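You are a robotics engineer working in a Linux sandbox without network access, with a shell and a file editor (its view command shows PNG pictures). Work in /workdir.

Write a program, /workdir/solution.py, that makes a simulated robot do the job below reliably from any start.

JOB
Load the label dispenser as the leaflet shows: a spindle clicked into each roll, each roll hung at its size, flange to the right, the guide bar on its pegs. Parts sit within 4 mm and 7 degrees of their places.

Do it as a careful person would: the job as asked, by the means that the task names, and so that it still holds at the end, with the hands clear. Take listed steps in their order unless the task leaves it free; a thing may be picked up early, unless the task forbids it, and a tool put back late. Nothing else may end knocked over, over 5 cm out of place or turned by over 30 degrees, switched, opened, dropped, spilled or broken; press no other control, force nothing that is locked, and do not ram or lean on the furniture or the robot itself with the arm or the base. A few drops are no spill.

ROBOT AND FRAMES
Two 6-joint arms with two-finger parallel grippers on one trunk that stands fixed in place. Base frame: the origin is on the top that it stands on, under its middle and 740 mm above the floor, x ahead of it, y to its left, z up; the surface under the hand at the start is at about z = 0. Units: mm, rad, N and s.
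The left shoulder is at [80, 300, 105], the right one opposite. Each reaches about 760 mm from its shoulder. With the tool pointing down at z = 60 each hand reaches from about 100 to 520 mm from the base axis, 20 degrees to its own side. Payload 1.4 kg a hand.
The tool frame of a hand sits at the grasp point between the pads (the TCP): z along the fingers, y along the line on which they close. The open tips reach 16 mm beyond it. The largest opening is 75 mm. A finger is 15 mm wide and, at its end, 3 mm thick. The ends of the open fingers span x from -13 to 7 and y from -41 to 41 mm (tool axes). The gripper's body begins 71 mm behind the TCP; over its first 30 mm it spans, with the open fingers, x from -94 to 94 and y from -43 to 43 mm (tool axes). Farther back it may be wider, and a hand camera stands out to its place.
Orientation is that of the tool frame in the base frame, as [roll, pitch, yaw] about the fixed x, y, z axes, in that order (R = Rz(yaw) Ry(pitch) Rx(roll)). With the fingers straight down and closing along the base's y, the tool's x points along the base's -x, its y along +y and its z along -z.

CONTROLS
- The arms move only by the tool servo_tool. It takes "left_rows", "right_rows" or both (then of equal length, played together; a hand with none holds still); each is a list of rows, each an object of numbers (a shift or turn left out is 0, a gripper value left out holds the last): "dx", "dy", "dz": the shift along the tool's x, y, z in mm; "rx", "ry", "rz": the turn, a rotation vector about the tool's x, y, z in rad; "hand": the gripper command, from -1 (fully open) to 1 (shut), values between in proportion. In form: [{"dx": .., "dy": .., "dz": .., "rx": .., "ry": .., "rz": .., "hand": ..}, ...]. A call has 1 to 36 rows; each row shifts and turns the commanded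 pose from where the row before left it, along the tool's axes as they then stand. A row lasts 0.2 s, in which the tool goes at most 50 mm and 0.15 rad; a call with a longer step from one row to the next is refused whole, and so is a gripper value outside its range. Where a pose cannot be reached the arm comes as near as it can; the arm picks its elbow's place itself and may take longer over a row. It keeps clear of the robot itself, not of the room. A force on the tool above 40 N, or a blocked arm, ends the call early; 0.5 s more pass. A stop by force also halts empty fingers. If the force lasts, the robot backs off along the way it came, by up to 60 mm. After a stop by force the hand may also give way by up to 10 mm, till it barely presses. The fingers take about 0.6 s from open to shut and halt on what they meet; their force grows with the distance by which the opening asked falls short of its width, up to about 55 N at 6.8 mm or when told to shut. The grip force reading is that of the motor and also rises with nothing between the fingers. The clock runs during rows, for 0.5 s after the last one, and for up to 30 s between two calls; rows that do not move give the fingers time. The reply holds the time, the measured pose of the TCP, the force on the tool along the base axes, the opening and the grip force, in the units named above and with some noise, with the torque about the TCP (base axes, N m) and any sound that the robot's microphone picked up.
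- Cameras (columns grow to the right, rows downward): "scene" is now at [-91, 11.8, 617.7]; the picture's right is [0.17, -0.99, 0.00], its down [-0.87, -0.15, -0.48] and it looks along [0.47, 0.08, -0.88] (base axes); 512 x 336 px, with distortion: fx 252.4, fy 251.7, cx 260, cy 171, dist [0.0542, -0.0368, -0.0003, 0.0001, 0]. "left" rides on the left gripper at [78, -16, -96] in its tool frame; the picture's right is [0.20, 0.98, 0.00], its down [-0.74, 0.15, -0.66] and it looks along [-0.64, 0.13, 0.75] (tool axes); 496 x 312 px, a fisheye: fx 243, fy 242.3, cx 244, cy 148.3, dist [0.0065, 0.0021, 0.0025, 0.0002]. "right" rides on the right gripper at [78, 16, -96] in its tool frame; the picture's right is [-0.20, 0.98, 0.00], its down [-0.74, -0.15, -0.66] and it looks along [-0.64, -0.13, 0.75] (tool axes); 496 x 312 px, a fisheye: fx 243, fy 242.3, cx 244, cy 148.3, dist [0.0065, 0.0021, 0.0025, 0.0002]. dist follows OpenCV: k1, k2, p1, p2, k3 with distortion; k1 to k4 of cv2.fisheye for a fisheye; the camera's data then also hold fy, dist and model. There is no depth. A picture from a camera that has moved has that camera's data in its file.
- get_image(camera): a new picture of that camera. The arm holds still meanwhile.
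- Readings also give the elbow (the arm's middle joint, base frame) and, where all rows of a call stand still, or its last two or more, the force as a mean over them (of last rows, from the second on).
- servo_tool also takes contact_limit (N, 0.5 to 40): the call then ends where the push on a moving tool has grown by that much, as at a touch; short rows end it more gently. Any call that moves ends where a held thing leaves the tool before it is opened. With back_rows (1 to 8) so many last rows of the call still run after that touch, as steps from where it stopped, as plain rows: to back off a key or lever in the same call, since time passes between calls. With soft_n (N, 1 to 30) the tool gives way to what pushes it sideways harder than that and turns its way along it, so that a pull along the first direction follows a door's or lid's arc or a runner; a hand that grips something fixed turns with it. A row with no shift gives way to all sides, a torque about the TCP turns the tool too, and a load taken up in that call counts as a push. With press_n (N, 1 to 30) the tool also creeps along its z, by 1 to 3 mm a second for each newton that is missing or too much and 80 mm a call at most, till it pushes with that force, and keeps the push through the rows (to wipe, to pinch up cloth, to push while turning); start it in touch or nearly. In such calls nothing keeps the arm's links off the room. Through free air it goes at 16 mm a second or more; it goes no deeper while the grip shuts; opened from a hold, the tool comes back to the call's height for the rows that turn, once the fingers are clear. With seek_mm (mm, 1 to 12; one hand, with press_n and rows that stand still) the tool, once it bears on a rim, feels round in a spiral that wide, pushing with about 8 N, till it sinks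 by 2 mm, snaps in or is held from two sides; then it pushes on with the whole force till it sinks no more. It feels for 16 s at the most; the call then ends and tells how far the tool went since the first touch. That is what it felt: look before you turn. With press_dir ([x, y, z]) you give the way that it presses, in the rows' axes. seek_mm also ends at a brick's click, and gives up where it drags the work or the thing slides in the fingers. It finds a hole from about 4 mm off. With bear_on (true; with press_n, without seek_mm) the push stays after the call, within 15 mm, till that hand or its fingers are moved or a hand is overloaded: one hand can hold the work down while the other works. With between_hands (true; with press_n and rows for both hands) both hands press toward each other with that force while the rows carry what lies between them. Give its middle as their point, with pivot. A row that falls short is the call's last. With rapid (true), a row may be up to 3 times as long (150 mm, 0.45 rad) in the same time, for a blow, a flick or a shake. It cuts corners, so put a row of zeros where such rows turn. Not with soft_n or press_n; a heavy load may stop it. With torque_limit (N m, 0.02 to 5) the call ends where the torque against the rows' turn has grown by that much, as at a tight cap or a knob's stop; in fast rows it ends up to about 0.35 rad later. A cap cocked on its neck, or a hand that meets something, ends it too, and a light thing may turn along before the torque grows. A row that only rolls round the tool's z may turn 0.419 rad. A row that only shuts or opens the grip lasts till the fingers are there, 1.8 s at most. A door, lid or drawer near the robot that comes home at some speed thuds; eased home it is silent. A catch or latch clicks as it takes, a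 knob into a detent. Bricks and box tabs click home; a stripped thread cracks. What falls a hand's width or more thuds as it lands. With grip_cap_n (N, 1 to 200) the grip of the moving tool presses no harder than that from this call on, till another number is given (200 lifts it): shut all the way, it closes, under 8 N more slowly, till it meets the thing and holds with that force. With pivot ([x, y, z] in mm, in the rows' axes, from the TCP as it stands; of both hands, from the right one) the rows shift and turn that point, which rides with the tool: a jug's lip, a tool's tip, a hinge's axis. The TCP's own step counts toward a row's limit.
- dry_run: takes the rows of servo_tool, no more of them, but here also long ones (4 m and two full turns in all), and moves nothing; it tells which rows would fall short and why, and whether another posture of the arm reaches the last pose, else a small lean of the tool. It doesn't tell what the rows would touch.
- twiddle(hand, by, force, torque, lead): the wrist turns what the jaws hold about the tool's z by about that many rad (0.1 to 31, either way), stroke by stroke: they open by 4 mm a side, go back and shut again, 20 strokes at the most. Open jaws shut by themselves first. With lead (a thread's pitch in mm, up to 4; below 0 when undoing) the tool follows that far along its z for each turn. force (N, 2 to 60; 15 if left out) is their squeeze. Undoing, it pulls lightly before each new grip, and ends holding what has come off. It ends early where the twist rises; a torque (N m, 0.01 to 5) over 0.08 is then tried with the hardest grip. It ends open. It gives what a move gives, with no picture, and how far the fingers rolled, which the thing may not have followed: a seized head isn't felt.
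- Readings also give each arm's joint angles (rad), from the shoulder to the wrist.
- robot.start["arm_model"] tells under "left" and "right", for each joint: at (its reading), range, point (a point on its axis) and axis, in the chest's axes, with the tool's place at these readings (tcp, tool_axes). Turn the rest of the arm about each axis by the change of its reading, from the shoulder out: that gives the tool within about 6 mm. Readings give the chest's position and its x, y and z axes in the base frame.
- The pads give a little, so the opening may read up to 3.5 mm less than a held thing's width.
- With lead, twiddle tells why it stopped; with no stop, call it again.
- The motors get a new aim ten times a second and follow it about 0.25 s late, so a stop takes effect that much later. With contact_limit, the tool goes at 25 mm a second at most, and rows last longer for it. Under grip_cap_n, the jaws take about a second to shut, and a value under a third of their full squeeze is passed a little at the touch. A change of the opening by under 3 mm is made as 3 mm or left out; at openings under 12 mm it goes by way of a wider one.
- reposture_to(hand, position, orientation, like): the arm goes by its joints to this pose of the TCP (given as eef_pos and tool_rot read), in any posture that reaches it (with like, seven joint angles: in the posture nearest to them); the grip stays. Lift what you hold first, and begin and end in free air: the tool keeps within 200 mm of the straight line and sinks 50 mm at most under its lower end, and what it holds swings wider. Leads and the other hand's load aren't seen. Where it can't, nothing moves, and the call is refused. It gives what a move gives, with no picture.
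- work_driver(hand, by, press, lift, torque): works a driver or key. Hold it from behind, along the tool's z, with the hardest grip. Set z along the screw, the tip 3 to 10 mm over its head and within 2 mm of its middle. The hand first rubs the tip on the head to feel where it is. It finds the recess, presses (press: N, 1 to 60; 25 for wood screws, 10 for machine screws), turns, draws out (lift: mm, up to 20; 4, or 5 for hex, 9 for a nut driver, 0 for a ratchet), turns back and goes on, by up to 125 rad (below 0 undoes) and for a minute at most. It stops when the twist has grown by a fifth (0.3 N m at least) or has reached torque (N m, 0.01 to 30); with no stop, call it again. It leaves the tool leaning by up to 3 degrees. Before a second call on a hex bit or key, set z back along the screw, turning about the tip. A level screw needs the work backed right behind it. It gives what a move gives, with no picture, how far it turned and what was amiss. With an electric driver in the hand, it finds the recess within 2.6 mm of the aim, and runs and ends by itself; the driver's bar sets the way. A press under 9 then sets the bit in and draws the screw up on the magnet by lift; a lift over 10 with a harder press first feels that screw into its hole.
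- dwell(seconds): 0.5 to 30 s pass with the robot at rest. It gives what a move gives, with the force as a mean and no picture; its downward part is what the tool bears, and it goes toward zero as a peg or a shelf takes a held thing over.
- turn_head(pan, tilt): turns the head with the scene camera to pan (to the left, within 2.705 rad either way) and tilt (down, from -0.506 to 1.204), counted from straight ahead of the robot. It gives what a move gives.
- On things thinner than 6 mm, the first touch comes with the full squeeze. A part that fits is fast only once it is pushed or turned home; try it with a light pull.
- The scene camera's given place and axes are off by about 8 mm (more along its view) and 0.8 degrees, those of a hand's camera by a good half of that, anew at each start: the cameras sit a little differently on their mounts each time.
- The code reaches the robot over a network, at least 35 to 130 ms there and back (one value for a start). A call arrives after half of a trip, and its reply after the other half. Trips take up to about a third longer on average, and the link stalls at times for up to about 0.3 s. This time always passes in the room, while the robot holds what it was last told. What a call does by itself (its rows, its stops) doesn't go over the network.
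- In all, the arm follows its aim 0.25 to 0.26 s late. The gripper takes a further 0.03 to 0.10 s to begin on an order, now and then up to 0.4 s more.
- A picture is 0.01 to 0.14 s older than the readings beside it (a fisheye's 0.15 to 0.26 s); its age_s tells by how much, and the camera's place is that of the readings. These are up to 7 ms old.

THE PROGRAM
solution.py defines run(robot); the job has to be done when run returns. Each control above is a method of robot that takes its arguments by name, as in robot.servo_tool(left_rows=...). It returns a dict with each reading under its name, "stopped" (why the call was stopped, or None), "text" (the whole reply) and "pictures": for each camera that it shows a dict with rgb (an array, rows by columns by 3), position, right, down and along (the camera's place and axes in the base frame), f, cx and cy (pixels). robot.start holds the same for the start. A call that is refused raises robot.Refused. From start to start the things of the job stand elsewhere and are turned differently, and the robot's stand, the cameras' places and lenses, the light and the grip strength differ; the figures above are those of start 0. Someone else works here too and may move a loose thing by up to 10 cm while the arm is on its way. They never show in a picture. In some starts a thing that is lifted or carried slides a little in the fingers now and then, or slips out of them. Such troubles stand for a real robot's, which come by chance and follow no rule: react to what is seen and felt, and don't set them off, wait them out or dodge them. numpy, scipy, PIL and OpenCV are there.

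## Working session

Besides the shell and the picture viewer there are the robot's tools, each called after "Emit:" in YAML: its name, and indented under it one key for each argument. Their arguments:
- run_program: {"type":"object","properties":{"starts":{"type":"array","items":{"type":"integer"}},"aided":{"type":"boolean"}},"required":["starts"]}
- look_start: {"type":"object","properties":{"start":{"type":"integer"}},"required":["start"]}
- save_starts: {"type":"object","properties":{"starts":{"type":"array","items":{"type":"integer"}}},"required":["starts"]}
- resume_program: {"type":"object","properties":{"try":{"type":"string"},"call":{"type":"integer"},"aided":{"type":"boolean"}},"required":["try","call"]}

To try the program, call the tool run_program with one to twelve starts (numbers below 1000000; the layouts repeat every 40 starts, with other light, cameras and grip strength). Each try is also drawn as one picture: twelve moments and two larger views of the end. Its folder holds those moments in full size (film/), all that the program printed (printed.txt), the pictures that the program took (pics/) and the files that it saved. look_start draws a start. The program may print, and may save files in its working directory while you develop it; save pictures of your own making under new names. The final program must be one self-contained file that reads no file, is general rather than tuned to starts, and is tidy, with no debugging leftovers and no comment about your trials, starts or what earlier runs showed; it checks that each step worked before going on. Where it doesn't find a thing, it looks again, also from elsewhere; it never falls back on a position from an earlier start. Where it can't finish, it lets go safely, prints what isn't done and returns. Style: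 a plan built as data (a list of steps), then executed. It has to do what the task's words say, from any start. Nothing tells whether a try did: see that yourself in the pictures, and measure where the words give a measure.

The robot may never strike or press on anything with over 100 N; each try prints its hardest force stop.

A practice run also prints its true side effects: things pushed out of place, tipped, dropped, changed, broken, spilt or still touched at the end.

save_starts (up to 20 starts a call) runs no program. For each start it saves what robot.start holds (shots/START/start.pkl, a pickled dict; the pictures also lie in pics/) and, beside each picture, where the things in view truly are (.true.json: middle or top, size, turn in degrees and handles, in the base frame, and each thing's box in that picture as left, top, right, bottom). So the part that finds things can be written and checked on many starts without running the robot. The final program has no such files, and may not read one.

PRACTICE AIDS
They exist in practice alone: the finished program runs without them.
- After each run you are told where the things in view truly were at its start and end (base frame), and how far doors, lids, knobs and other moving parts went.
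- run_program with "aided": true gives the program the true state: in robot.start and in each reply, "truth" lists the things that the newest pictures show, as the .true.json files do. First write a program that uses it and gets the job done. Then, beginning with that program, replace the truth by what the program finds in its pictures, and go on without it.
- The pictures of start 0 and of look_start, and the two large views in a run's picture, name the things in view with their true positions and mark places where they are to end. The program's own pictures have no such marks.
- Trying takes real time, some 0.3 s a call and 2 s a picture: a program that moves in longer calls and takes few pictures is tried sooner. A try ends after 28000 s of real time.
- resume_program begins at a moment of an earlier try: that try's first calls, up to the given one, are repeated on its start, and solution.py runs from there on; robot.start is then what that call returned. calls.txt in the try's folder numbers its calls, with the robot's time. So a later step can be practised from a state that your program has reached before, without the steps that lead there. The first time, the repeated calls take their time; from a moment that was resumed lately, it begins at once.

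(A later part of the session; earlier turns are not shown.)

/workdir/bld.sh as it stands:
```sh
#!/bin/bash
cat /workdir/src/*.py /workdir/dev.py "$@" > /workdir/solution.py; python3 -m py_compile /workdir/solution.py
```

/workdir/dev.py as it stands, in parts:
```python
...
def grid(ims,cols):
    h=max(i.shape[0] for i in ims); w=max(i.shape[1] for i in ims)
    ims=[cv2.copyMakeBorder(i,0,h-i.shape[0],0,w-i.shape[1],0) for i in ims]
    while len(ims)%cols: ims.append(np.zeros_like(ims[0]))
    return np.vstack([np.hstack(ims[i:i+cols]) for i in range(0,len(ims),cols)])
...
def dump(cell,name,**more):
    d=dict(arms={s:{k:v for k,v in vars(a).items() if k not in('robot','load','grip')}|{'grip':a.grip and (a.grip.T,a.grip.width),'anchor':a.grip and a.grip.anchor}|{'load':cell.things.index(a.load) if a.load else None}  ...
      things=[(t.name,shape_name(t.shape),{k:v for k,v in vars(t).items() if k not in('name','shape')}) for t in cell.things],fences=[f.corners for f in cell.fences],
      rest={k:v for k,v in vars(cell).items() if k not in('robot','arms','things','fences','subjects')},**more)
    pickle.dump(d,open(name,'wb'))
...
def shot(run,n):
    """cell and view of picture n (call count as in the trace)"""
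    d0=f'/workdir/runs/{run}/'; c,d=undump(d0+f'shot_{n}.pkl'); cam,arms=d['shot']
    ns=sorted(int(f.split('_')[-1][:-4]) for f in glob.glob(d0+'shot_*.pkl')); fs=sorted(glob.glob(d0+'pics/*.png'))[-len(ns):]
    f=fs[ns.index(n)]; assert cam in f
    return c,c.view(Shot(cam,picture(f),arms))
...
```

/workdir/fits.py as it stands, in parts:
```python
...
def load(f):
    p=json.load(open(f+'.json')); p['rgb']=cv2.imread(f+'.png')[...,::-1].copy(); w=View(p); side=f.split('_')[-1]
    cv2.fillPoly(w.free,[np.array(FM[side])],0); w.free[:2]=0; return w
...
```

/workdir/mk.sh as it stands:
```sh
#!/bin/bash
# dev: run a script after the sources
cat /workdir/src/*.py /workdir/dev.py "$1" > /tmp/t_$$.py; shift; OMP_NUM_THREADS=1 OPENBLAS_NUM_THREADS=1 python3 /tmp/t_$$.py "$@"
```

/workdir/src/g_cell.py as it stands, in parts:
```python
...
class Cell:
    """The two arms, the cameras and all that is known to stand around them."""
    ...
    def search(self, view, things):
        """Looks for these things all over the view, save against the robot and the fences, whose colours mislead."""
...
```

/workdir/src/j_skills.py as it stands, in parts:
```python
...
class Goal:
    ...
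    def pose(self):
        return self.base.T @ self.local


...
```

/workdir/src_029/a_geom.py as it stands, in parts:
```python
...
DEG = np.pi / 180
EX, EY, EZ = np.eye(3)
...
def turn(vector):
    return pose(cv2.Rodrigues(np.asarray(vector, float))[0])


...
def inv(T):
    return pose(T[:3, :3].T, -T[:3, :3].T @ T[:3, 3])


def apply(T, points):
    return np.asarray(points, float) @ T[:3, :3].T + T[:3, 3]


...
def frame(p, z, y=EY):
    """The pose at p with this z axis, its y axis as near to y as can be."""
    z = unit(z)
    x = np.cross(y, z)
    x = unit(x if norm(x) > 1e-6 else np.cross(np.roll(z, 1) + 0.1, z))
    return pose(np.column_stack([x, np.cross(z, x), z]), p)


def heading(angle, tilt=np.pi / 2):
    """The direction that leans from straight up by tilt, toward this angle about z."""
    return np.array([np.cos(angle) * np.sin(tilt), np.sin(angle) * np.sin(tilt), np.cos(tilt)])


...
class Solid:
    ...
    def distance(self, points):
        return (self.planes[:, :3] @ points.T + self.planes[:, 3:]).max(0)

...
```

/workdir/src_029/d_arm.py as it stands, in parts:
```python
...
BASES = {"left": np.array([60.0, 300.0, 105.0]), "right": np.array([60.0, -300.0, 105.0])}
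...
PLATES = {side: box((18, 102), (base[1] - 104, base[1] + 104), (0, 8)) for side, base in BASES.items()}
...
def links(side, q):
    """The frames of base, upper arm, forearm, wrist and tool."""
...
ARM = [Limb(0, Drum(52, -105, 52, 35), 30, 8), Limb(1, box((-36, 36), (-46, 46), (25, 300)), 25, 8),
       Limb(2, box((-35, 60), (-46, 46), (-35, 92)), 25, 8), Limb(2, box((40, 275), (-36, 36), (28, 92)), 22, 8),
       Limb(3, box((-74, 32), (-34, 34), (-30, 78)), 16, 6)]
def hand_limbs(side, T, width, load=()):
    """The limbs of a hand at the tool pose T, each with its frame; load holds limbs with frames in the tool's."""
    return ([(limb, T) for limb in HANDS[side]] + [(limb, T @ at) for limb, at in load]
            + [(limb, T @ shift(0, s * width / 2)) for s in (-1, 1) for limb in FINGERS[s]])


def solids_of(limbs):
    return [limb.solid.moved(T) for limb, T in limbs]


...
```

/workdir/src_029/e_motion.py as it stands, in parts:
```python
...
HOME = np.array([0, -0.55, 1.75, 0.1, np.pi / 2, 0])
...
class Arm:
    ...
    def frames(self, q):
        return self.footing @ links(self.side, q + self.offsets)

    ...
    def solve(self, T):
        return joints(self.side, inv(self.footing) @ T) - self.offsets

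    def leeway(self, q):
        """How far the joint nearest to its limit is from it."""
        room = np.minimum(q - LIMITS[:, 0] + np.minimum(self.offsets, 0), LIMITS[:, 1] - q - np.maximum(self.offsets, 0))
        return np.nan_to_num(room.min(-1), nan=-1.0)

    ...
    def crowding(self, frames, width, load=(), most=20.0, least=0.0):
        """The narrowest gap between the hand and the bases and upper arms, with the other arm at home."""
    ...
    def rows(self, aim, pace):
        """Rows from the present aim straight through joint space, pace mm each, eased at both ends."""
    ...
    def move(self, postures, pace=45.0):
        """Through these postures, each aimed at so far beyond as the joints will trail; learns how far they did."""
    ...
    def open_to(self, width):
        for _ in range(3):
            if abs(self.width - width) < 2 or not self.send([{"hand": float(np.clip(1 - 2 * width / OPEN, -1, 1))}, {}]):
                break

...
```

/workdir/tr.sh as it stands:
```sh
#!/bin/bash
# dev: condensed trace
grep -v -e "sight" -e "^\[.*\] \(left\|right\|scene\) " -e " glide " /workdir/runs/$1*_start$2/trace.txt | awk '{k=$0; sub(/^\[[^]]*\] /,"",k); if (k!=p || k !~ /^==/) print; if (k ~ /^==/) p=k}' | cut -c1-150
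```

Emit:
run_program:
  starts: [15,16,18,19,20,21,22,23]
  aided: true

```text
start 15: the program ran to its end; ended at 1038 s after 619 calls; force stops 1, the hardest at 40 N; side effects: none; picture: runs/030_start15/film.png
truly, at the start (base frame, mm): dispenser base middle [280.0, 38.0, 32.0], turned -93.0 degrees; label roll middle [296.0, 340.0, 10.0], turned -148.0 degrees; label roll middle [356.0, 225.0, 28.0], turned -36.0 degrees; label roll middle [220.0, 227.0, 28.0], turned 39.0 degrees; guide bar middle [130.0, 6.0, 6.0], turned -89.0 degrees; roll spindle middle [147.0, -200.0, 28.0], turned 105.0 degrees; roll spindle middle [225.0, -180.0, 28.0], turned 105.0 degrees; roll spindle middle [421.0, -3.0, 15.0], turned -28.0 degrees; cone holder middle [400.0, -322.0, 21.0], turned -90.0 degrees; cone holder middle [315.0, -322.0, 21.0], turned -90.0 degrees; loading block middle [313.0, 248.0, 9.0], turned -93.0 degrees; cone dish middle [399.0, -405.0, 6.0], turned -90.0 degrees; cone dish middle [307.0, -405.0, 6.0], turned -90.0 degrees; cone holder middle [230.0, -322.0, 21.0], turned -90.0 degrees; spindle block middle [225.0, -180.0, 9.0], turned -75.0 degrees; cone dish middle [215.0, -405.0, 6.0], turned -90.0 degrees
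truly, at the end (base frame, mm): dispenser base middle [280.0, 38.0, 32.0], turned -93.0 degrees; label roll middle [295.0, 110.0, 52.0], turned -3.0 degrees; label roll middle [292.0, 39.0, 52.0], turned -3.0 degrees; label roll middle [289.0, -34.0, 52.0], turned 177.0 degrees; guide bar middle [252.0, 40.0, 21.0], turned 87.0 degrees; roll spindle middle [289.0, -36.0, 52.0], turned -3.0 degrees; roll spindle middle [292.0, 38.0, 52.0], turned -3.0 degrees; roll spindle middle [295.0, 109.0, 52.0], turned 177.0 degrees
hang roll XL at its size: the blue roll stops 37 mm above its place
The dispenser is loaded.

start 16: the program ran to its end; ended at 869 s after 511 calls; force stops 0; side effects: none; picture: runs/030_start16/film.png
truly, at the start (base frame, mm): dispenser base middle [288.0, -50.0, 32.0], turned -90.0 degrees; label roll middle [331.0, 136.0, 28.0], turned 16.0 degrees; label roll middle [384.0, 236.0, 10.0], turned 159.0 degrees; label roll middle [216.0, 243.0, 10.0], turned -54.0 degrees; guide bar middle [113.0, -51.0, 6.0], turned 85.0 degrees; roll spindle middle [222.0, -250.0, 28.0], turned 83.0 degrees; roll spindle middle [301.0, -260.0, 28.0], turned 83.0 degrees; roll spindle middle [416.0, -158.0, 15.0], turned -4.0 degrees; spindle block middle [301.0, -260.0, 9.0], turned -97.0 degrees; cone holder middle [400.0, -422.0, 21.0], turned -90.0 degrees; cone holder middle [315.0, -422.0, 21.0], turned -90.0 degrees; loading block middle [276.0, 148.0, 9.0], turned -91.0 degrees; cone holder middle [230.0, -422.0, 21.0], turned -90.0 degrees; cone dish middle [399.0, -505.0, 6.0], turned -90.0 degrees; cone dish middle [307.0, -505.0, 6.0], turned -90.0 degrees; label dispenser leaflet middle [561.0, -54.0, 133.0],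 turned -91.0 degrees
truly, at the end (base frame, mm): dispenser base middle [288.0, -50.0, 32.0], turned -90.0 degrees; label roll middle [300.0, 23.0, 52.0], turned 180.0 degrees; label roll middle [299.0, -48.0, 52.0], turned 0.0 degrees; label roll middle [300.0, -119.0, 52.0], turned -179.0 degrees; guide bar middle [260.0, -50.0, 21.0], turned 90.0 degrees; roll spindle middle [299.0, -50.0, 52.0], turned -180.0 degrees; roll spindle middle [300.0, -121.0, 52.0], turned 1.0 degrees; roll spindle middle [300.0, 21.0, 52.0], turned 180.0 degrees
The dispenser is loaded.

start 18: the program ran to its end; ended at 825 s after 489 calls; force stops 0; side effects: none; picture: runs/030_start18/film.png
truly, at the start (base frame, mm): dispenser base middle [338.0, -23.0, 32.0], turned 180.0 degrees; label roll middle [314.0, 354.0, 10.0], turned -16.0 degrees; label roll middle [409.0, 348.0, 10.0], turned 121.0 degrees; label roll middle [254.0, 235.0, 24.0], turned 128.0 degrees; guide bar middle [156.0, 65.0, 6.0], turned -84.0 degrees; roll spindle middle [240.0, -185.0, 28.0], turned 107.0 degrees; roll spindle middle [316.0, -161.0, 28.0], turned 107.0 degrees; roll spindle middle [393.0, -138.0, 28.0], turned 107.0 degrees; cone holder middle [400.0, -322.0, 21.0], turned -90.0 degrees; cone holder middle [315.0, -322.0, 21.0], turned -90.0 degrees; cone dish middle [399.0, -405.0, 6.0], turned -90.0 degrees; loading block middle [339.0, 165.0, 9.0], turned -106.0 degrees; cone dish middle [307.0, -405.0, 6.0], turned -90.0 degrees; spindle block middle [316.0, -161.0, 9.0], turned -73.0 degrees; cone holder middle [230.0, -322.0, 21.0], turned -90.0 degrees; cone dish middle [215.0, -405.0, 6.0], turned -90.0 degrees
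truly, at the end (base frame, mm): dispenser base middle [338.0, -23.0, 32.0], turned 180.0 degrees; label roll middle [412.0, -36.0, 52.0], turned 89.0 degrees; label roll middle [340.0, -35.0, 52.0], turned 90.0 degrees; label roll middle [268.0, -36.0, 52.0], turned 89.0 degrees; guide bar middle [339.0, 5.0, 21.0], turned 180.0 degrees; roll spindle middle [266.0, -36.0, 52.0], turned 89.0 degrees; roll spindle middle [339.0, -35.0, 52.0], turned 90.0 degrees; roll spindle middle [410.0, -36.0, 52.0], turned 90.0 degrees
The dispenser is loaded.

start 19: the program ran to its end; ended at 869 s after 508 calls; force stops 0; side effects: none; picture: runs/030_start19/film.png
truly, at the start (base frame, mm): dispenser base middle [281.0, 40.0, 32.0], turned -94.0 degrees; label roll middle [290.0, 252.0, 28.0], turned -67.0 degrees; label roll middle [404.0, 113.0, 10.0], turned -111.0 degrees; label roll middle [189.0, 329.0, 28.0], turned -22.0 degrees; guide bar middle [168.0, -40.0, 6.0], turned -80.0 degrees; roll spindle middle [153.0, -242.0, 15.0], turned -86.0 degrees; roll spindle middle [236.0, -222.0, 15.0], turned -161.0 degrees; roll spindle middle [411.0, -143.0, 28.0], turned 90.0 degrees; cone holder middle [400.0, -322.0, 21.0], turned -90.0 degrees; cone holder middle [315.0, -322.0, 21.0], turned -90.0 degrees; cone dish middle [399.0, -405.0, 6.0], turned -90.0 degrees; loading block middle [257.0, 287.0, 9.0], turned -122.0 degrees; cone dish middle [307.0, -405.0, 6.0], turned -90.0 degrees; cone holder middle [230.0, -322.0, 21.0], turned -90.0 degrees; spindle block middle [331.0, -144.0, 9.0], turned -90.0 degrees; label dispenser leaflet middle [567.0, 144.0, 133.0], turned -93.0 degrees
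truly, at the end (base frame, mm): dispenser base middle [281.0, 40.0, 32.0], turned -94.0 degrees; label roll middle [299.0, 113.0, 52.0], turned -5.0 degrees; label roll middle [293.0, 40.0, 52.0], turned -4.0 degrees; label roll middle [289.0, -30.0, 52.0], turned 176.0 degrees; guide bar middle [253.0, 42.0, 21.0], turned -94.0 degrees; roll spindle middle [289.0, -32.0, 52.0], turned -4.0 degrees; roll spindle middle [293.0, 39.0, 52.0], turned -4.0 degrees; roll spindle middle [299.0, 112.0, 52.0], turned -5.0 degrees
The dispenser is loaded.

start 20: the program ran to its end; ended at 801 s after 427 calls; force stops 0; side effects: none; picture: runs/030_start20/film.png
truly, at the start (base frame, mm): dispenser base middle [286.0, 40.0, 32.0], turned -85.0 degrees; label roll middle [327.0, 296.0, 28.0], turned 77.0 degrees; label roll middle [407.0, 123.0, 10.0], turned -12.0 degrees; label roll middle [160.0, 308.0, 24.0], turned -8.0 degrees; guide bar middle [175.0, 50.0, 6.0], turned -96.0 degrees; roll spindle middle [229.0, -252.0, 15.0], turned 180.0 degrees; roll spindle middle [258.0, -148.0, 28.0], turned 91.0 degrees; roll spindle middle [348.0, -207.0, 15.0], turned 77.0 degrees; cone holder middle [400.0, -322.0, 21.0], turned -90.0 degrees; cone holder middle [315.0, -322.0, 21.0], turned -90.0 degrees; cone dish middle [399.0, -405.0, 6.0], turned -90.0 degrees; cone dish middle [307.0, -405.0, 6.0], turned -90.0 degrees; loading block middle [248.0, 284.0, 9.0], turned -78.0 degrees; cone holder middle [230.0, -322.0, 21.0], turned -90.0 degrees; spindle block middle [258.0, -148.0, 9.0], turned -89.0 degrees; cone dish middle [215.0, -405.0, 6.0], turned -90.0 degrees
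truly, at the end (base frame, mm): dispenser base middle [286.0, 40.0, 32.0], turned -85.0 degrees; label roll middle [293.0, 115.0, 52.0], turned 5.0 degrees; label roll middle [298.0, 44.0, 52.0], turned -175.0 degrees; label roll middle [160.0, 309.0, 24.0], turned -9.0 degrees; guide bar middle [175.0, 50.0, 6.0], turned -96.0 degrees; roll spindle middle [229.0, -252.0, 15.0], turned 180.0 degrees; roll spindle middle [293.0, 114.0, 52.0], turned -175.0 degrees; roll spindle middle [298.0, 42.0, 52.0], turned 5.0 degrees
lay roll XL on the loading block: the left hand is held back
lay roll XL on the loading block: the left hand is held back
lay roll XL on the loading block: the left hand is held back
lay roll XL on the loading block: the left hand is held back
lay roll XL on the loading block: the left hand is held back
lay roll XL on the loading block: the left hand is held back
Not done: lay roll XL on the loading block; stand a spindle in roll XL; click the spindle into roll XL; hang roll XL at its size; put the guide bar on its pegs; check the work, with the hands clear

start 21: the program ran to its end; ended at 832 s after 486 calls; force stops 0; side effects: none; picture: runs/030_start21/film.png
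truly, at the start (base frame, mm): dispenser base middle [312.0, 43.0, 32.0], turned -125.0 degrees; label roll middle [238.0, 288.0, 28.0], turned -101.0 degrees; label roll middle [316.0, 273.0, 28.0], turned -51.0 degrees; label roll middle [159.0, 302.0, 28.0], turned -1.0 degrees; guide bar middle [142.0, 93.0, 6.0], turned -82.0 degrees; roll spindle middle [130.0, -210.0, 15.0], turned -159.0 degrees; roll spindle middle [235.0, -229.0, 15.0], turned -133.0 degrees; roll spindle middle [368.0, -257.0, 15.0], turned 174.0 degrees; cone holder middle [400.0, -322.0, 21.0], turned -90.0 degrees; cone holder middle [315.0, -322.0, 21.0], turned -90.0 degrees; cone dish middle [399.0, -405.0, 6.0], turned -90.0 degrees; cone dish middle [307.0, -405.0, 6.0], turned -90.0 degrees; loading block middle [238.0, 288.0, 9.0], turned -101.0 degrees; cone holder middle [230.0, -322.0, 21.0], turned -90.0 degrees; spindle block middle [310.0, -150.0, 9.0], turned -90.0 degrees; cone dish middle [215.0, -405.0, 6.0], turned -90.0 degrees
truly, at the end (base frame, mm): dispenser base middle [312.0, 43.0, 32.0], turned -125.0 degrees; label roll middle [364.0, 95.0, 52.0], turned 145.0 degrees; label roll middle [323.0, 37.0, 52.0], turned -36.0 degrees; label roll middle [281.0, -21.0, 52.0], turned -35.0 degrees; guide bar middle [289.0, 59.0, 21.0], turned 54.0 degrees; roll spindle middle [363.0, 94.0, 52.0], turned 145.0 degrees; roll spindle middle [322.0, 35.0, 52.0], turned -36.0 degrees; roll spindle middle [280.0, -22.0, 52.0], turned -35.0 degrees
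The dispenser is loaded.

start 22: the program ran to its end; ended at 859 s after 487 calls; force stops 0; side effects: none; picture: runs/030_start22/film.png
truly, at the start (base frame, mm): dispenser base middle [295.0, 47.0, 32.0], turned -92.0 degrees; label roll middle [312.0, 222.0, 24.0], turned 178.0 degrees; label roll middle [416.0, 203.0, 20.0], turned 20.0 degrees; label roll middle [223.0, 270.0, 28.0], turned 6.0 degrees; guide bar middle [122.0, 13.0, 6.0], turned 100.0 degrees; roll spindle middle [246.0, -152.0, 28.0], turned 91.0 degrees; roll spindle middle [412.0, -238.0, 15.0], turned -103.0 degrees; roll spindle middle [418.0, -79.0, 15.0], turned -132.0 degrees; cone holder middle [400.0, -322.0, 21.0], turned -90.0 degrees; cone holder middle [315.0, -322.0, 21.0], turned -90.0 degrees; loading block middle [303.0, 265.0, 9.0], turned -94.0 degrees; cone dish middle [399.0, -405.0, 6.0], turned -90.0 degrees; cone dish middle [307.0, -405.0, 6.0], turned -90.0 degrees; spindle block middle [326.0, -151.0, 9.0], turned -89.0 degrees; cone holder middle [230.0, -322.0, 21.0], turned -90.0 degrees; cone dish middle [215.0, -405.0, 6.0], turned -90.0 degrees
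truly, at the end (base frame, mm): dispenser base middle [295.0, 47.0, 32.0], turned -92.0 degrees; label roll middle [309.0, 118.0, 52.0], turned -2.0 degrees; label roll middle [307.0, 49.0, 52.0], turned -2.0 degrees; label roll middle [304.0, -24.0, 52.0], turned 178.0 degrees; guide bar middle [267.0, 48.0, 21.0], turned -92.0 degrees; roll spindle middle [307.0, 48.0, 52.0], turned -2.0 degrees; roll spindle middle [304.0, -25.0, 52.0], turned 178.0 degrees; roll spindle middle [309.0, 117.0, 52.0], turned -2.0 degrees
The dispenser is loaded.

start 23: the program ran to its end; ended at 869 s after 499 calls; force stops 0; side effects: none; picture: runs/030_start23/film.png
truly, at the start (base frame, mm): dispenser base middle [285.0, 68.0, 32.0], turned -95.0 degrees; label roll middle [319.0, 301.0, 28.0], turned -115.0 degrees; label roll middle [440.0, 276.0, 23.0], turned 140.0 degrees; label roll middle [253.0, 356.0, 28.0], turned 173.0 degrees; guide bar middle [146.0, 45.0, 6.0], turned -85.0 degrees; roll spindle middle [231.0, -122.0, 28.0], turned 89.0 degrees; roll spindle middle [274.0, -249.0, 15.0], turned -54.0 degrees; roll spindle middle [346.0, -236.0, 15.0], turned -125.0 degrees; cone holder middle [400.0, -322.0, 21.0], turned -90.0 degrees; cone holder middle [315.0, -322.0, 21.0], turned -90.0 degrees; loading block middle [319.0, 301.0, 9.0], turned -115.0 degrees; cone dish middle [399.0, -405.0, 6.0], turned -90.0 degrees; cone dish middle [307.0, -405.0, 6.0], turned -90.0 degrees; cone holder middle [230.0, -322.0, 21.0], turned -90.0 degrees; spindle block middle [311.0, -124.0, 9.0], turned -91.0 degrees; cone dish middle [215.0, -405.0, 6.0], turned -90.0 degrees
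truly, at the end (base frame, mm): dispenser base middle [285.0, 68.0, 32.0], turned -95.0 degrees; label roll middle [304.0, 140.0, 52.0], turned -5.0 degrees; label roll middle [298.0, 70.0, 52.0], turned -5.0 degrees; label roll middle [291.0, -3.0, 52.0], turned 175.0 degrees; guide bar middle [257.0, 70.0, 21.0], turned 85.0 degrees; roll spindle middle [304.0, 139.0, 52.0], turned 175.0 degrees; roll spindle middle [291.0, -5.0, 52.0], turned -5.0 degrees; roll spindle middle [298.0, 69.0, 52.0], turned -5.0 degrees
The dispenser is loaded.
```

```bash
cd /workdir; awk '/lay roll XL/{f=1} f' runs/030_start20/trace.txt | cut -c1-330 | head -70; ./tr.sh 030 15 | grep -n -B14 -A3 TROUBLE | cut -c1-140
```

```text
[589s c323 p323] == lay roll XL on the loading block
[589s c323 p323] blue roll take L w56z3t30 tilt12 c2.6
[602s c328 p328]   sight blue roll 0.84 [155.49 311.24  25.31] 34 err [-4.5  2.2  1.3] t34
[604s c329 p328]     ODD ["left hand out of reach, approached as far as the arm can: row 4 (row 4: the arm would meet the robot's body; short by 3.0 mm and 0.0 rad)"]
[605s c330 p328]     ODD ["left hand out of reach, approached as far as the arm can: row 1 (row 1: the arm would meet the robot's body; short by 5.0 mm and 0.017 rad)"]
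[609s c334 p328]     ODD ["left hand out of reach, approached as far as the arm can: row 2 (row 2: the arm would meet the robot's body; short by 8.0 mm and 0.0 rad)"]
[610s c335 p328]     ODD ["left hand out of reach, approached as far as the arm can: row 2 (row 2: the arm would meet the robot's body; short by 3.0 mm and 0.0 rad)"]
[613s c338 p328]       glide [[-5.8, -4.2, -24.5], [-5.7, -4.2, -24.5], [-5.9, -4.3, -23.2], [-5.9, -4.3, -23.2]]
[613s c338 p328] TROUBLE the left hand is held back
[617s c341 p328]     ODD ['left hand out of reach, approached as far as the arm can: row 3 (row 3: joint 4 at its end (1 is at the shoulder); short by 6.0 mm and 0.0 rad)']
[618s c343 p343]   sight guide bar 0.73 [172.09  48.74   6.12] 0 err [-2.9 -1.3  0.1] t0
[618s c343 p343]   sight blue roll 0.73 [153.48 298.43  26.29] 61 err [ -6.5 -10.6   2.3] t34
[618s c343 p343]   sight spindle 0.82 [ 227.68 -254.74   15.88] 66 err [-1.3 -2.7  0.9] t67
[618s c343 p343] == lay roll XL on the loading block
[624s c344 p343]     ODD ["left hand out of reach, approached as far as the arm can: row 1 (row 1: the arm would meet the robot's body; short by 14.0 mm and 0.052 rad)"]
[625s c346 p346]   sight loading block 0.84 [243.33 287.56   0.28] 0 err [-4.7  3.6  0.3] t0
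[625s c346 p346]   sight blue roll 0.83 [154.55 313.34  26.51] 28 err [-5.4  4.3  2.5] t34
[625s c346 p346] == lay roll XL on the loading block
[625s c346 p346] blue roll take L w56z0t0 tilt28 c6.2
[631s c347 p346]     ODD ['left hand out of reach, approached as far as the arm can: row 1 (row 1: joint 4 at its end (1 is at the shoulder); short by 5.0 mm and 0.017 rad)']
[632s c349 p349]   sight blue roll 0.84 [154.56 313.3   26.93] 27 err [-5.4  4.3  2.9] t34
[635s c350 p349]     ODD ["left hand out of reach, approached as far as the arm can: row 11 (row 11: the arm would meet the robot's body; short by 6.0 mm and 0.07 rad)"]
[636s c351 p349]     ODD ['left hand out of reach, approached as far as the arm can: row 3 (row 3: joint 4 at its end (1 is at the shoulder); short by 4.0 mm and 0.035 rad)']
[638s c352 p349]     ODD ['left hand out of reach, approached as far as the arm can: row 2 (row 2: joint 4 at its end (1 is at the shoulder); short by 4.0 mm and 0.052 rad)']
[639s c353 p349]     ODD ['left hand out of reach, approached as far as the arm can: row 2 (row 2: joint 4 at its end (1 is at the shoulder); short by 4.0 mm and 0.052 rad)']
[639s c353 p349]       glide [[-12.6, 5.1, -46.4], [-12.9, 7.7, -48.3], [-13.3, 8.8, -48.3], [-13.7, 9.9, -48.3]]
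[639s c353 p349] TROUBLE the left hand is held back
[648s c359 p359]   sight guide bar 0.72 [172.13  48.65   6.07] 0 err [-2.9 -1.4  0.1] t0
[648s c359 p359]   sight blue roll 0.69 [153.09 298.31  26.98] 61 err [ -6.9 -10.7   3. ] t34
[648s c359 p359]   sight spindle 0.81 [ 227.58 -254.58   15.77] 66 err [-1.4 -2.6  0.8] t67
[648s c359 p359] == lay roll XL on the loading block
[658s c362 p362]   sight loading block 0.91 [244.64 285.86   0.92] 0 err [-3.4  1.9  0.9] t0
[658s c362 p362] == lay roll XL on the loading block
[662s c365 p365]   sight loading block 0.89 [246.42 287.65   1.5 ] 0 err [-1.6  3.7  1.5] t0
[662s c365 p365]   sight blue roll 0.81 [157.97 313.08  25.52] 31 err [-2.   4.1  1.5] t34
[662s c365 p365] == lay roll XL on the loading block
[662s c365 p365] blue roll take L w56z3t-15 tilt17 c7.2
[670s c366 p365]     ODD ["left hand out of reach, approached as far as the arm can: row 28 (row 28: the arm would meet the robot's body; short by 5.0 mm and 0.07 rad)"]
[671s c368 p368]   sight blue roll 0.82 [158.45 311.09  25.78] 33 err [-1.5  2.1  1.8] t34
[672s c369 p368]     ODD ["left hand out of reach, approached as far as the arm can: row 1 (row 1: the arm would meet the robot's body; short by 6.0 mm and 0.0 rad)"]
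[676s c372 p368]       glide [[-3.5, -12.7, -32.0], [-3.5, -12.7, -32.0], [-3.4, -12.6, -31.9], [-3.3, -12.6, -31.9]]
[676s c372 p368] TROUBLE the left hand is held back
[685s c377 p377]   sight guide bar 0.71 [172.1   48.62   6.17] 0 err [-2.9 -1.4  0.2] t0
[685s c377 p377]   sight blue roll 0.66 [154.81 307.57  23.63] 35 err [-5.2 -1.4 -0.4] t34
[685s c377 p377]   sight spindle 0.83 [ 227.67 -254.54   15.84] 66 err [-1.3 -2.5  0.8] t67
[685s c377 p377] == lay roll XL on the loading block
[694s c378 p377]     ODD ['left hand out of reach, approached as far as the arm can: row 21 (row 21: joint 4 at its end (1 is at the shoulder); short by 4.0 mm and 0.035 rad)']
[695s c380 p380]   sight loading block 0.9 [246.94 285.4    1.24] 0 err [-1.1  1.4  1.2] t0
[695s c380 p380]   sight blue roll 0.81 [158.55 310.19  24.28] 34 err [-1.5  1.2  0.3] t34
[695s c380 p380] == lay roll XL on the loading block
[695s c380 p380] blue roll take L w56z3t30 tilt13 c8.6
[702s c381 p380]     ODD ['left hand out of reach, approached as far as the arm can: row 21 (row 21: joint 4 at its end (1 is at the shoulder); short by 5.0 mm and 0.052 rad)']
[703s c383 p383]   sight blue roll 0.85 [156.73 311.28  24.54] 32 err [-3.3  2.3  0.5] t34
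[711s c387 p383]       glide [[-29.1, 1.3, -30.4], [-28.3, 5.2, -27.9], [-28.3, 3.8, -27.4], [-27.4, 3.1, -26.6]]
[711s c387 p383] TROUBLE the left hand is held back
[719s c392 p392]   sight guide bar 0.72 [172.13  48.77   6.06] 0 err [-2.9 -1.2  0.1] t0
[719s c392 p392]   sight blue roll 0.68 [152.56 298.15  27.28] 60 err [ -7.4 -10.9   3.3] t34
[719s c392 p392]   sight spindle 0.83 [ 227.65 -254.58   15.78] 66 err [-1.3 -2.6  0.8] t67
[719s c392 p392] == lay roll XL on the loading block
[730s c395 p395]   sight loading block 0.9 [246.02 286.42   1.36] 0 err [-2.   2.4  1.4] t0
[730s c395 p395]   sight blue roll 0.78 [158.34 311.4   26.06] 33 err [-1.7  2.4  2.1] t34
[730s c395 p395] == lay roll XL on the loading block
[730s c395 p395] blue roll take L w56z6t-15 tilt21 c10.4
[739s c398 p398]   sight blue roll 0.83 [159.5  311.62  26.53] 33 err [-0.5  2.6  2.5] t34
[742s c399 p398]     ODD ["left hand out of reach, approached as far as the arm can: row 6 (row 6: the arm would meet the robot's body; short by 7.0 mm and 0.017 rad)"]
[748s c402 p398]       glide [[-33.8, 13.2, -36.6], [-34.1, 14.3, -36.7], [-34.7, 10.3, -37.0], [-34.3, 10.0, -37.2]]
[748s c402 p398] TROUBLE the left hand is held back
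[757s c408 p408]   sight guide bar 0.72 [172.11  48.59   6.1 ] 0 err [-2.9 -1.4  0.1] t0
[757s c408 p408]   sight blue roll 0.7 [153.29 298.26  26.86] 61 err [ -6.7 -10.7   2.9] t34
[757s c408 p408]   sight spindle 0.82 [ 227.73 -254.62   15.91] 66 err [-1.3 -2.6  0.9] t67
124-[796s c474 p465]   shut left 10.6
125-[801s c478 p478]   in hand 0.82 [-0.59  0.54  0.4  -0.66 -2.45 -0.01] err [-0.8  1.8  0.5] t1
126-[801s c478 p478] blue roll pass>R w56z3t90 c2.8
127-[813s c483 p483]   in hand 0.8 [-0.67  0.46  0.51 -0.69 -1.67 -0.01] err [-1.2  1.5 -0.4] t57
128-[814s c485 p485]   pass 0.83 [ 1.13  1.48 -0.59  0.27  0.93 -0.69] [ 0.89  1.62 -1.25  0.46  1.63 -1.2 ]
129-[826s c494 p485]   shut right 54.6
130-[830s c498 p498]   in hand 0.79 [-1.53  0.3   0.21  0.    0.61  0.23] err [ 1.3  1.2 -0.9] t57
131-[834s c499 p498] blue roll put R w56z4t89 tilt1 c1.0
132-[841s c502 p502]   in hand 0.82 [-1.4   0.35 -0.07  0.    0.22  0.43] err [-1.5  1.2 -0.9] t91
133-[845s c506 p506]   in hand 0.84 [-1.33  0.39 -0.16  0.    0.23  0.42] err [ 0.1 -0.5 -0. ] t90
134-[852s c513 p513]   in hand 0.82 [-1.33  0.38 -0.18  0.    0.16  0.44] err [ 0.2 -0.7 -0.2] t91
135-[859s c519 p513]    lower [0.39 4.   4.36] [3.5 3.4 3.6]
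136-[860s c520 p513]    lower [1.22 2.75 3.59] [-1.3 -1.8  4.6]
137-[862s c521 p513]    lower [1.13 1.85 3.77] [-3.5 -0.9  5.2]
138:[864s c522 p513] TROUBLE the blue roll stops 37 mm above its place
139-[881s c531 p531] blue roll put R w56z4t90 tilt0 c1.1
140-[892s c535 p535]   in hand 0.82 [-1.3   0.38 -0.22  0.    0.07  0.32] err [-1.8  0.9 -0.7] t90
141-[902s c545 p545]   in hand 0.82 [-1.31  0.38 -0.24  0.    0.04  0.33] err [-0.6  0.4 -0.3] t91
```

```bash
cd /workdir && cat > t.py <<'EOF'
ims=[]
for n in (328,346,365,380):
    c,v=shot('030_start20',n)
    ims.append(cv2.resize(np.clip(v.rgb,0,255).astype(np.uint8)[...,::-1],None,fx=1.5,fy=1.5))
cv2.imwrite('v/a.png',grid(ims,2))
print(c['blue roll'].T, c['loading block'].T)
EOF
./mk.sh t.py; grep ODD runs/030_start*/trace.txt | sed 's/.*start\([0-9]*\).*row [0-9]*: \([^;]*\);.*/\1 \2/' | sort | uniq -c
```

```text
[[  0.76   0.64  -0.12 154.81]
 [ -0.47   0.67   0.57 307.57]
 [  0.44  -0.37   0.82  23.63]
 [  0.     0.     0.     1.  ]] [[  0.98  -0.2   -0.01 246.42]
 [  0.2    0.98   0.   287.65]
 [  0.01  -0.     1.     1.5 ]
 [  0.     0.     0.     1.  ]]
      7 20 joint 4 at its end (1 is at the shoulder)
     11 20 the arm would meet the robot's body
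```

View /workdir/v/a.png

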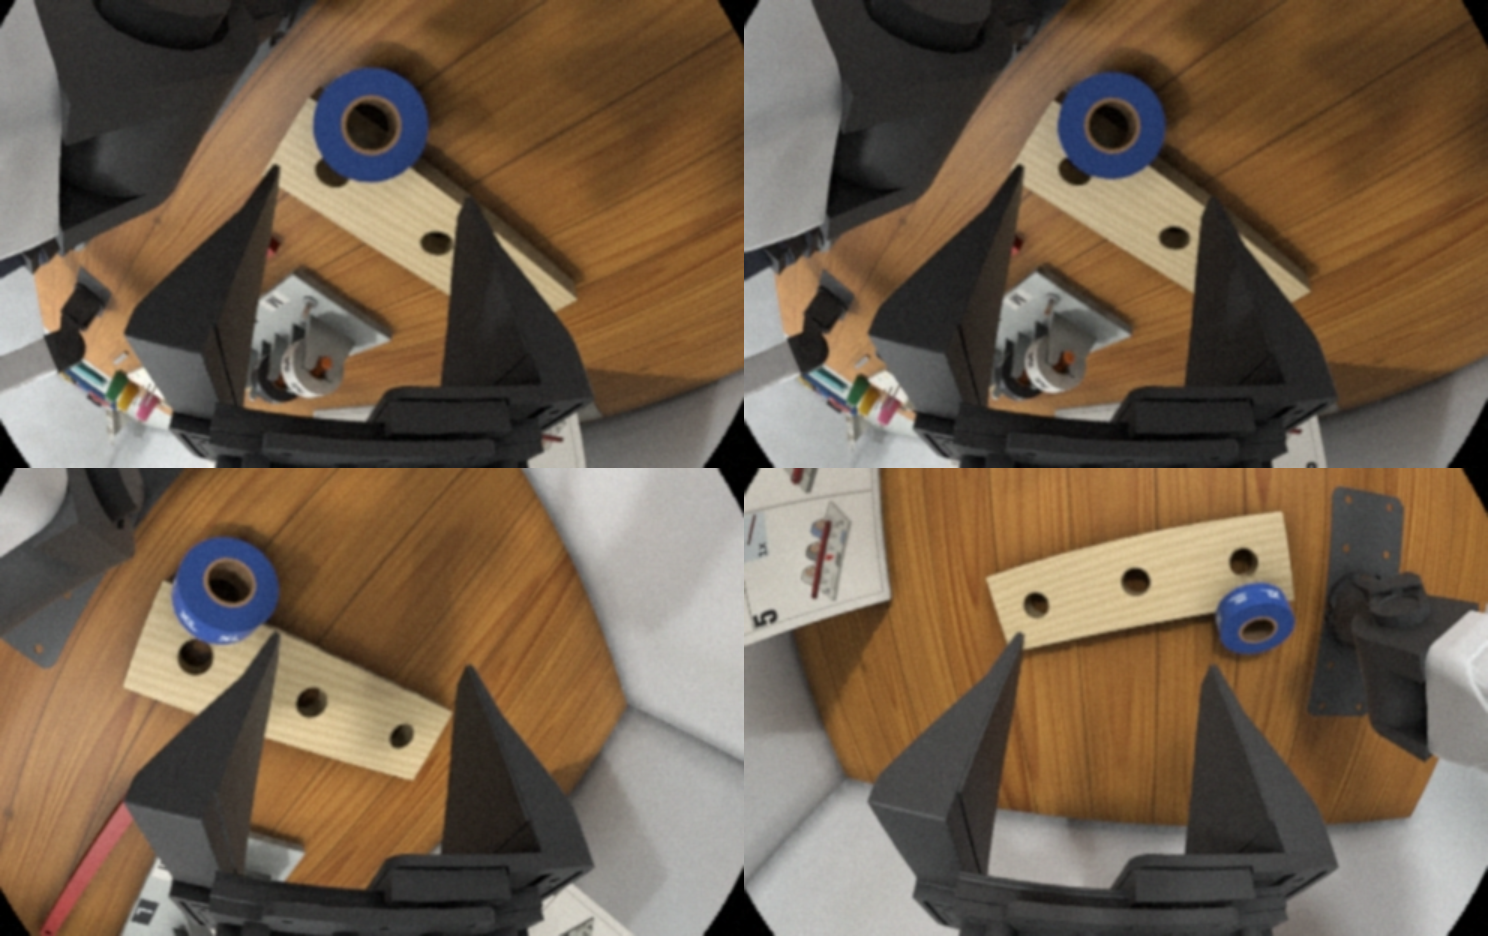

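```bash
cd /workdir && cat > e1.py <<'EOF'
def run(robot):
    cell=Cell(robot); rng=np.random.default_rng(1); out=[]
    for a in cell.arms.values(): a.move([HOME])
    for side,N in (('left',500),('right',300)):
        arm=cell.arms[side]
        P=pose(np.diag([-1.,1,-1]),(270,300,110)) if side=='left' else frame((250,150,130),(0,0.5,-1),(-1,0,0))
        q=arm.solve(P); print(q,arm.leeway(q))
        arm.move([q]); arm.open_to(72)
        n=0
        while n<N:
            z=heading(rng.uniform(0,2*np.pi),np.pi-np.sqrt(rng.uniform(0,1))*60*DEG)
            p=BASES['left']*(1,1,0)+heading(rng.uniform(-1.2,1.0))*rng.uniform(80,170)+EZ*rng.uniform(10,90)
            T=frame(p,z)@turn(rng.uniform(0,7)*EZ); q=arm.solve(T)
            if arm.leeway(q)<0.06: continue
            c=arm.crowding(arm.frames(q),72,(),70,-99)
            if not -5<c<55: continue
            aim=arm.aim; rows=arm.rows(q,150); arm.aim=aim
            if len(rows)>36: continue
            r=robot.dry_run(**{side+'_rows':rows})
            if n<6: print(c,len(rows),r)
            out.append((side,aim,q,rows,c,r['text'])); n+=1
        arm.move([HOME])
    pickle.dump(out,open('dry.pkl','wb'))
EOF
./bld.sh e1.py
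```

```text
(no output)
```

Emit:
run_program:
  starts: [20]
  aided: true

```text
start 20: the program ran to its end; ended at 160 s after 808 calls; force stops 0; side effects: none; picture: runs/031_start20/film.png
truly, at the start (base frame, mm): dispenser base middle [286.0, 40.0, 32.0], turned -85.0 degrees; label roll middle [327.0, 296.0, 28.0], turned 77.0 degrees; label roll middle [407.0, 123.0, 10.0], turned -12.0 degrees; label roll middle [160.0, 308.0, 24.0], turned -8.0 degrees; guide bar middle [175.0, 50.0, 6.0], turned -96.0 degrees; roll spindle middle [229.0, -252.0, 15.0], turned 180.0 degrees; roll spindle middle [258.0, -148.0, 28.0], turned 91.0 degrees; roll spindle middle [348.0, -207.0, 15.0], turned 77.0 degrees; cone holder middle [400.0, -322.0, 21.0], turned -90.0 degrees; cone holder middle [315.0, -322.0, 21.0], turned -90.0 degrees; cone dish middle [399.0, -405.0, 6.0], turned -90.0 degrees; cone dish middle [307.0, -405.0, 6.0], turned -90.0 degrees; loading block middle [248.0, 284.0, 9.0], turned -78.0 degrees; cone holder middle [230.0, -322.0, 21.0], turned -90.0 degrees; spindle block middle [258.0, -148.0, 9.0], turned -89.0 degrees; cone dish middle [215.0, -405.0, 6.0], turned -90.0 degrees
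truly, at the end (base frame, mm): dispenser base middle [286.0, 40.0, 32.0], turned -85.0 degrees; label roll middle [327.0, 296.0, 28.0], turned 77.0 degrees; label roll middle [407.0, 123.0, 10.0], turned -12.0 degrees; label roll middle [160.0, 308.0, 24.0], turned -8.0 degrees; guide bar middle [175.0, 50.0, 6.0], turned -96.0 degrees; roll spindle middle [229.0, -252.0, 15.0], turned 180.0 degrees; roll spindle middle [258.0, -148.0, 28.0], turned 91.0 degrees; roll spindle middle [348.0, -207.0, 15.0], turned 77.0 degrees
[229.0, -252.0, 15.0], 'size': [40.0, 40.0, 51.0], 'yaw': 180.0, 'tilt': 67, 'foot_top_z': [-13.0, 44.0]}, {'name': 'roll spindle', 'centre': [258.0, -148.0, 28.0], 'size': [40.0, 40.0, 51.0], 'yaw': 91.0, 'tilt': 0, 'foot_top_z': [2.0, 53.0]}, {'name': 'roll spindle', 'centre': [348.0, -207.0, 15.0], 'size': [40.0, 40.0, 51.0], 'yaw': 77.0, 'tilt': 67, 'foot_top_z': [-17.0, 46.0]}, {'name': 'loading block', 'centre': [248.0, 284.0, 9.0], 'size': [66.0, 230.0, 18.0], 'yaw': -78.0, 'tilt': 0, 'foot_top_z': [0.0, 18.0]}, {'name': 'spindle block', 'centre': [258.0, -148.0, 9.0], 'size': [44.0, 230.0, 18.0], 'yaw': -89.0, 'tilt': 0, 'foot_top_z': [0.0, 18.0]}, {'name': 'label dispenser leaflet', 'centre': [576.0, 72.0, 133.0], 'size': [420.0, 193.0, 265.0], 'yaw': -92.0, 'tilt': 0, 'foot_top_z': [0.0, 265.0]}], 'pictures': {}}
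33.64789762888145 12 {'stopped': None, 'text': 'every row is in reach', 'every row is in reach': '', 'truth': [{'name': 'dispenser base', 'centre': [286.0, 40.0, 32.0], 'size': [250.0, 115.0, 63.0], 'yaw': -85.0, 'tilt': 0, 'foot_top_z': [0.0, 63.0]}, {'name': 'label roll', 'centre': [327.0, 296.0, 28.0], 'size': [56.0, 55.0, 20.0], 'yaw': 77.0, 'tilt': 0, 'foot_top_z': [18.0, 38.0]}, {'name': 'label roll', 'centre': [407.0, 123.0, 10.0], 'size': [56.0, 55.0, 20.0], 'yaw': -12.0, 'tilt': 0, 'foot_top_z': [0.0, 20.0]}, {'name': 'label roll', 'centre': [160.0, 308.0, 24.0], 'size': [56.0, 55.0, 20.0], 'yaw': -8.0, 'tilt': 35, 'foot_top_z': [-5.0, 53.0]}, {'name': 'guide bar', 'centre': [175.0, 50.0, 6.0], 'size': [236.0, 14.0, 12.0], 'yaw': -96.0, 'tilt': 0, 'foot_top_z': [0.0, 12.0]}, {'name': 'roll spindle', 'centre': [229.0, -252.0, 15.0], 'size': [40.0, 40.0, 51.0], 'yaw': 180.0, 'tilt': 67, 'foot_top_z': [-13.0, 44.0]}, {'name': 'roll spindle', 'centre': [258.0, -148.0, 28.0], 'size': [40.0, 40.0, 51.0], 'yaw': 91.0, 'tilt': 0, 'foot_top_z': [2.0, 53.0]}, {'name': 'roll spindle', 'centre': [348.0, -207.0, 15.0], 'size': [40.0, 40.0, 51.0], 'yaw': 77.0, 'tilt': 67, 'foot_top_z': [-17.0, 46.0]}, {'name': 'loading block', 'centre': [248.0, 284.0, 9.0], 'size': [66.0, 230.0, 18.0], 'yaw': -78.0, 'tilt': 0, 'foot_top_z': [0.0, 18.0]}, {'name': 'spindle block', 'centre': [258.0, -148.0, 9.0], 'size': [44.0, 230.0, 18.0], 'yaw': -89.0, 'tilt': 0, 'foot_top_z': [0.0, 18.0]}, {'name': 'label dispenser leaflet', 'centre': [576.0, 72.0, 133.0], 'size': [420.0, 193.0, 265.0], 'yaw': -92.0, 'tilt': 0, 'foot_top_z': [0.0, 265.0]}], 'pictures': {}}
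```

```bash
cd /workdir && cat > t.py <<'EOF'
import re
D=pickle.load(open('runs/031_start20/dry.pkl','rb'))
k=0
for s,aim,q,rows,c,t in D:
    if 'every' not in t and k<6: print(s,round(c),len(rows),t[:400]); k+=1
for side in ('left','right'):
    for lo in range(-5,55,5):
        L=[d for d in D if d[0]==side and lo<=d[4]<lo+5]
        print(side,lo,len(L),'bad',sum('every' not in d[5] for d in L),'body',sum('body' in d[5] for d in L))
EOF
./mk.sh t.py
```

```text
left 4 12 left hand would fall short: row 11, 12 (row 11: the arm would meet the robot's body; short by 4.0 mm and 0.07 rad; no clear posture reaches the last pose from here; it does with the tool turned by [-0.07, 0.209, -0.14] rad about the base axes)
left -3 15 left hand would fall short: row 15 (row 15: the arm would meet the robot's body; short by 3.0 mm and 0.07 rad; no clear posture reaches the last pose from here; it does with the tool turned by [-0.105, -0.227, -0.07] rad about the base axes)
left -3 20 left hand would fall short: row 19, 20 (row 19: the arm would meet the robot's body; short by 7.0 mm and 0.14 rad; no clear posture reaches the last pose from here; it does with the tool turned by [-0.227, 0.14, 0.017] rad about the base axes)
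left 0 6 left hand would fall short: row 6 (row 6: the arm would meet the robot's body; short by 12.0 mm and 0.07 rad; no clear posture reaches the last pose from here; it does with the tool turned by [-0.227, 0.087, -0.07] rad about the base axes)
left 13 18 left hand would fall short: row 18 (row 18: the arm would meet the robot's body; short by 3.0 mm and 0.052 rad; no clear posture reaches the last pose from here; it does with the tool turned by [0.105, 0.105, 0.227] rad about the base axes)
left -4 9 left hand would fall short: row 8, 9 (row 8: the arm would meet the robot's body; short by 13.0 mm and 0.07 rad; no clear posture reaches the last pose from here; it does with the tool turned by [-0.175, 0.052, 0.192] rad about the base axes)
left -5 73 bad 40 body 40
left 0 78 bad 29 body 29
left 5 60 bad 14 body 14
left 10 53 bad 6 body 6
left 15 63 bad 5 body 5
left 20 45 bad 2 body 2
left 25 53 bad 2 body 2
left 30 30 bad 0 body 0
left 35 22 bad 0 body 0
left 40 9 bad 0 body 0
left 45 9 bad 0 body 0
left 50 5 bad 0 body 0
right -5 36 bad 22 body 11
right 0 36 bad 20 body 9
right 5 42 bad 14 body 9
right 10 34 bad 5 body 4
right 15 38 bad 4 body 4
right 20 22 bad 3 body 3
right 25 21 bad 1 body 1
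right 30 18 bad 0 body 0
right 35 17 bad 1 body 1
right 40 13 bad 0 body 0
right 45 16 bad 0 body 0
right 50 7 bad 0 body 0
```

```bash
cd /workdir && cat > t.py <<'EOF'
import re
D=pickle.load(open('runs/031_start20/dry.pkl','rb'))
hn=['body','bridge','cam','motor','f0','f1','f2','f0','f1','f2']; bn=['plate','drum','upper']
R=[]
for s,aim,q,rows,c,t in D:
    fr=links(s,q); near=fr if s=='left' else links('left',HOME)
    B=[PLATES['left'],*solids_of([(l,near[l.link]) for l in ARM[:2]])]
    M=[]
    for l,T in hand_limbs(s,fr[4],72):
        P=apply(T,l.points)
        for j,b in enumerate(B):
            d=b.distance(P); k=d.argmin(); M.append((d[k],j,len(M)//3,l.points[k],apply(inv(near[0]),P[k])))
    m=min(M,key=lambda x:x[0]); bad='body' in t
    last=re.search(r'row ([\d, ]+) \(',t)
    if bad and str(len(rows)) not in last.group(1): continue
    if not bad and 'every' not in t: continue
    R.append((s,bad,m[0],hn[m[2]],bn[m[1]],m[3],m[4]))
for h in dict.fromkeys(hn):
  for b in bn:
    L=[r for r in R if r[3]==h and r[4]==b]
    if L: print(h,b,'bad',np.sort([r[2] for r in L if r[1]]).round().astype(int)[-14:],'good',np.sort([r[2] for r in L if not r[1]]).round().astype(int)[:14])
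for r in R:
    if r[1] and r[2]>17: print(r)
EOF
./mk.sh t.py
```

```text
body plate bad [ 6 10 41] good []
body drum bad [ 3  3  3  8 12 12] good [ 0  5  6  7 10 23]
body upper bad [ 3  4  9 26] good [ 7 10 11 13 16 16 18 19 20 21 22 22 26 29]
bridge drum bad [6 7 9] good [-1  2  4  5 10 15 19 19 22]
bridge upper bad [1] good [ 0  1  7 10 11 17 20 21 26]
cam plate bad [ 6 11 21] good [10 13 17 18 19 20 24 27 27 35 52 57]
cam drum bad [ 0  4  5  5 10 13] good [-1 -1  1  3  4  5  5  5  6  8  8  9 10 11]
cam upper bad [-1  0  3  6 13 17 31] good [-1  0  0  0  1  2  2  2  2  2  2  2  2  3]
motor drum bad [ 0 16 17] good [15]
f0 plate bad [ 9  9 10 11 12 13 13 15 18 19 20 22 24 24] good [-4 -4 -4 -4 -4 -3  1  2  4  5  5  6  7  8]
f0 drum bad [-4 -4 -3 -2 -1 -1  0  1  2  9 12 19 20] good [ 0  3  6  7  8  8  9 11 11 12 13 14 15 17]
f0 upper bad [] good [22 26 33 36 39 41 47]
f1 plate bad [-4 -4 -3 -2  2  7 14] good [ 3 15 26 30 31 33 36 36 39 47]
f1 drum bad [3] good []
f1 upper bad [27] good [ 9 12 21 22 26 28 37 37 38 47 47 51]
f2 plate bad [ 6  8 12 24] good [-2  9 19 20 25 30 31 32 33 38 44]
f2 drum bad [ 5  6  6  6  6  7  7  7  7  8  8 10 10 12] good [1 1 1 2 3 3 3 5 5 5 6 6 7 7]
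f2 upper bad [-1  4  7  9 12 20 21 31] good [-1 -1  1  2  3  3  3  4  5  6  6  8  9  9]
('left', True, np.float64(20.1473029990602), 'f2', 'upper', array([  7. ,  24. , -42.5]), array([76.84, 32.7 ,  2.6 ]))
('left', True, np.float64(19.63438480971257), 'f0', 'drum', array([ 7.,  3., 16.]), array([ 65.51, -27.86, -50.74]))
('left', True, np.float64(31.108149535139972), 'cam', 'upper', array([ 96.,   0., -80.]), array([ 86.07,   2.08, -12.48]))
('left', True, np.float64(23.816865097700543), 'f0', 'plate', array([-20.58,  -0.25,  -6.  ]), array([ 126.6 ,  -67.93, -118.02]))
('left', True, np.float64(31.380310744995512), 'f2', 'upper', array([-69.96, -28.  , -50.  ]), array([ 85.39,   1.49, -17.04]))
('left', True, np.float64(17.15821380688098), 'motor', 'drum', array([ -54.35,   27.91, -168.43]), array([67.24, 13.81, 52.16]))
('left', True, np.float64(18.343087091701108), 'f0', 'plate', array([-5.,  0., 16.]), array([111.41,  63.53, -78.66]))
('left', True, np.float64(24.414972727839), 'f2', 'plate', array([-80., -28., -50.]), array([ 86.12,  15.73, -72.59]))
('left', True, np.float64(21.460658691842617), 'f2', 'upper', array([  7.  ,  20.31, -35.58]), array([ 77.43, -57.92,  -3.99]))
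('left', True, np.float64(21.21839243551716), 'cam', 'plate', array([ 96., -32., -80.]), array([ 91.01, -36.55, -75.78]))
('right', True, np.float64(41.22141936619752), 'body', 'plate', array([-94.  , -27.36, -60.  ]), array([ -38.03, -145.22,  -57.36]))
('right', True, np.float64(21.579389155540426), 'f0', 'plate', array([ 7.,  3., 16.]), array([ 55.96, -90.91, -75.42]))
('right', True, np.float64(25.604039668146385), 'body', 'upper', array([-94.  ,  35.18, -60.  ]), array([ 53.78, -68.94,  62.77]))
('right', True, np.float64(23.68163132281657), 'f0', 'plate', array([-19.88,   0.  ,  -5.  ]), array([  65.68, -126.48, -120.48]))
('right', True, np.float64(26.55381099598297), 'f1', 'upper', array([-39.86,  -0.71, -27.29]), array([ 74.  , -60.96,  31.28]))
('right', True, np.float64(20.032495550015973), 'f0', 'plate', array([ 7.,  3., 16.]), array([ 24.41, -83.35, -76.97]))
('right', True, np.float64(18.891871080771523), 'f0', 'drum', array([-5.,  3., 16.]), array([ 26.74, -65.17, -64.11]))
('right', True, np.float64(19.330726084036247), 'f0', 'plate', array([-5.,  0., 16.]), array([ 45.  , -82.89, -77.67]))
```

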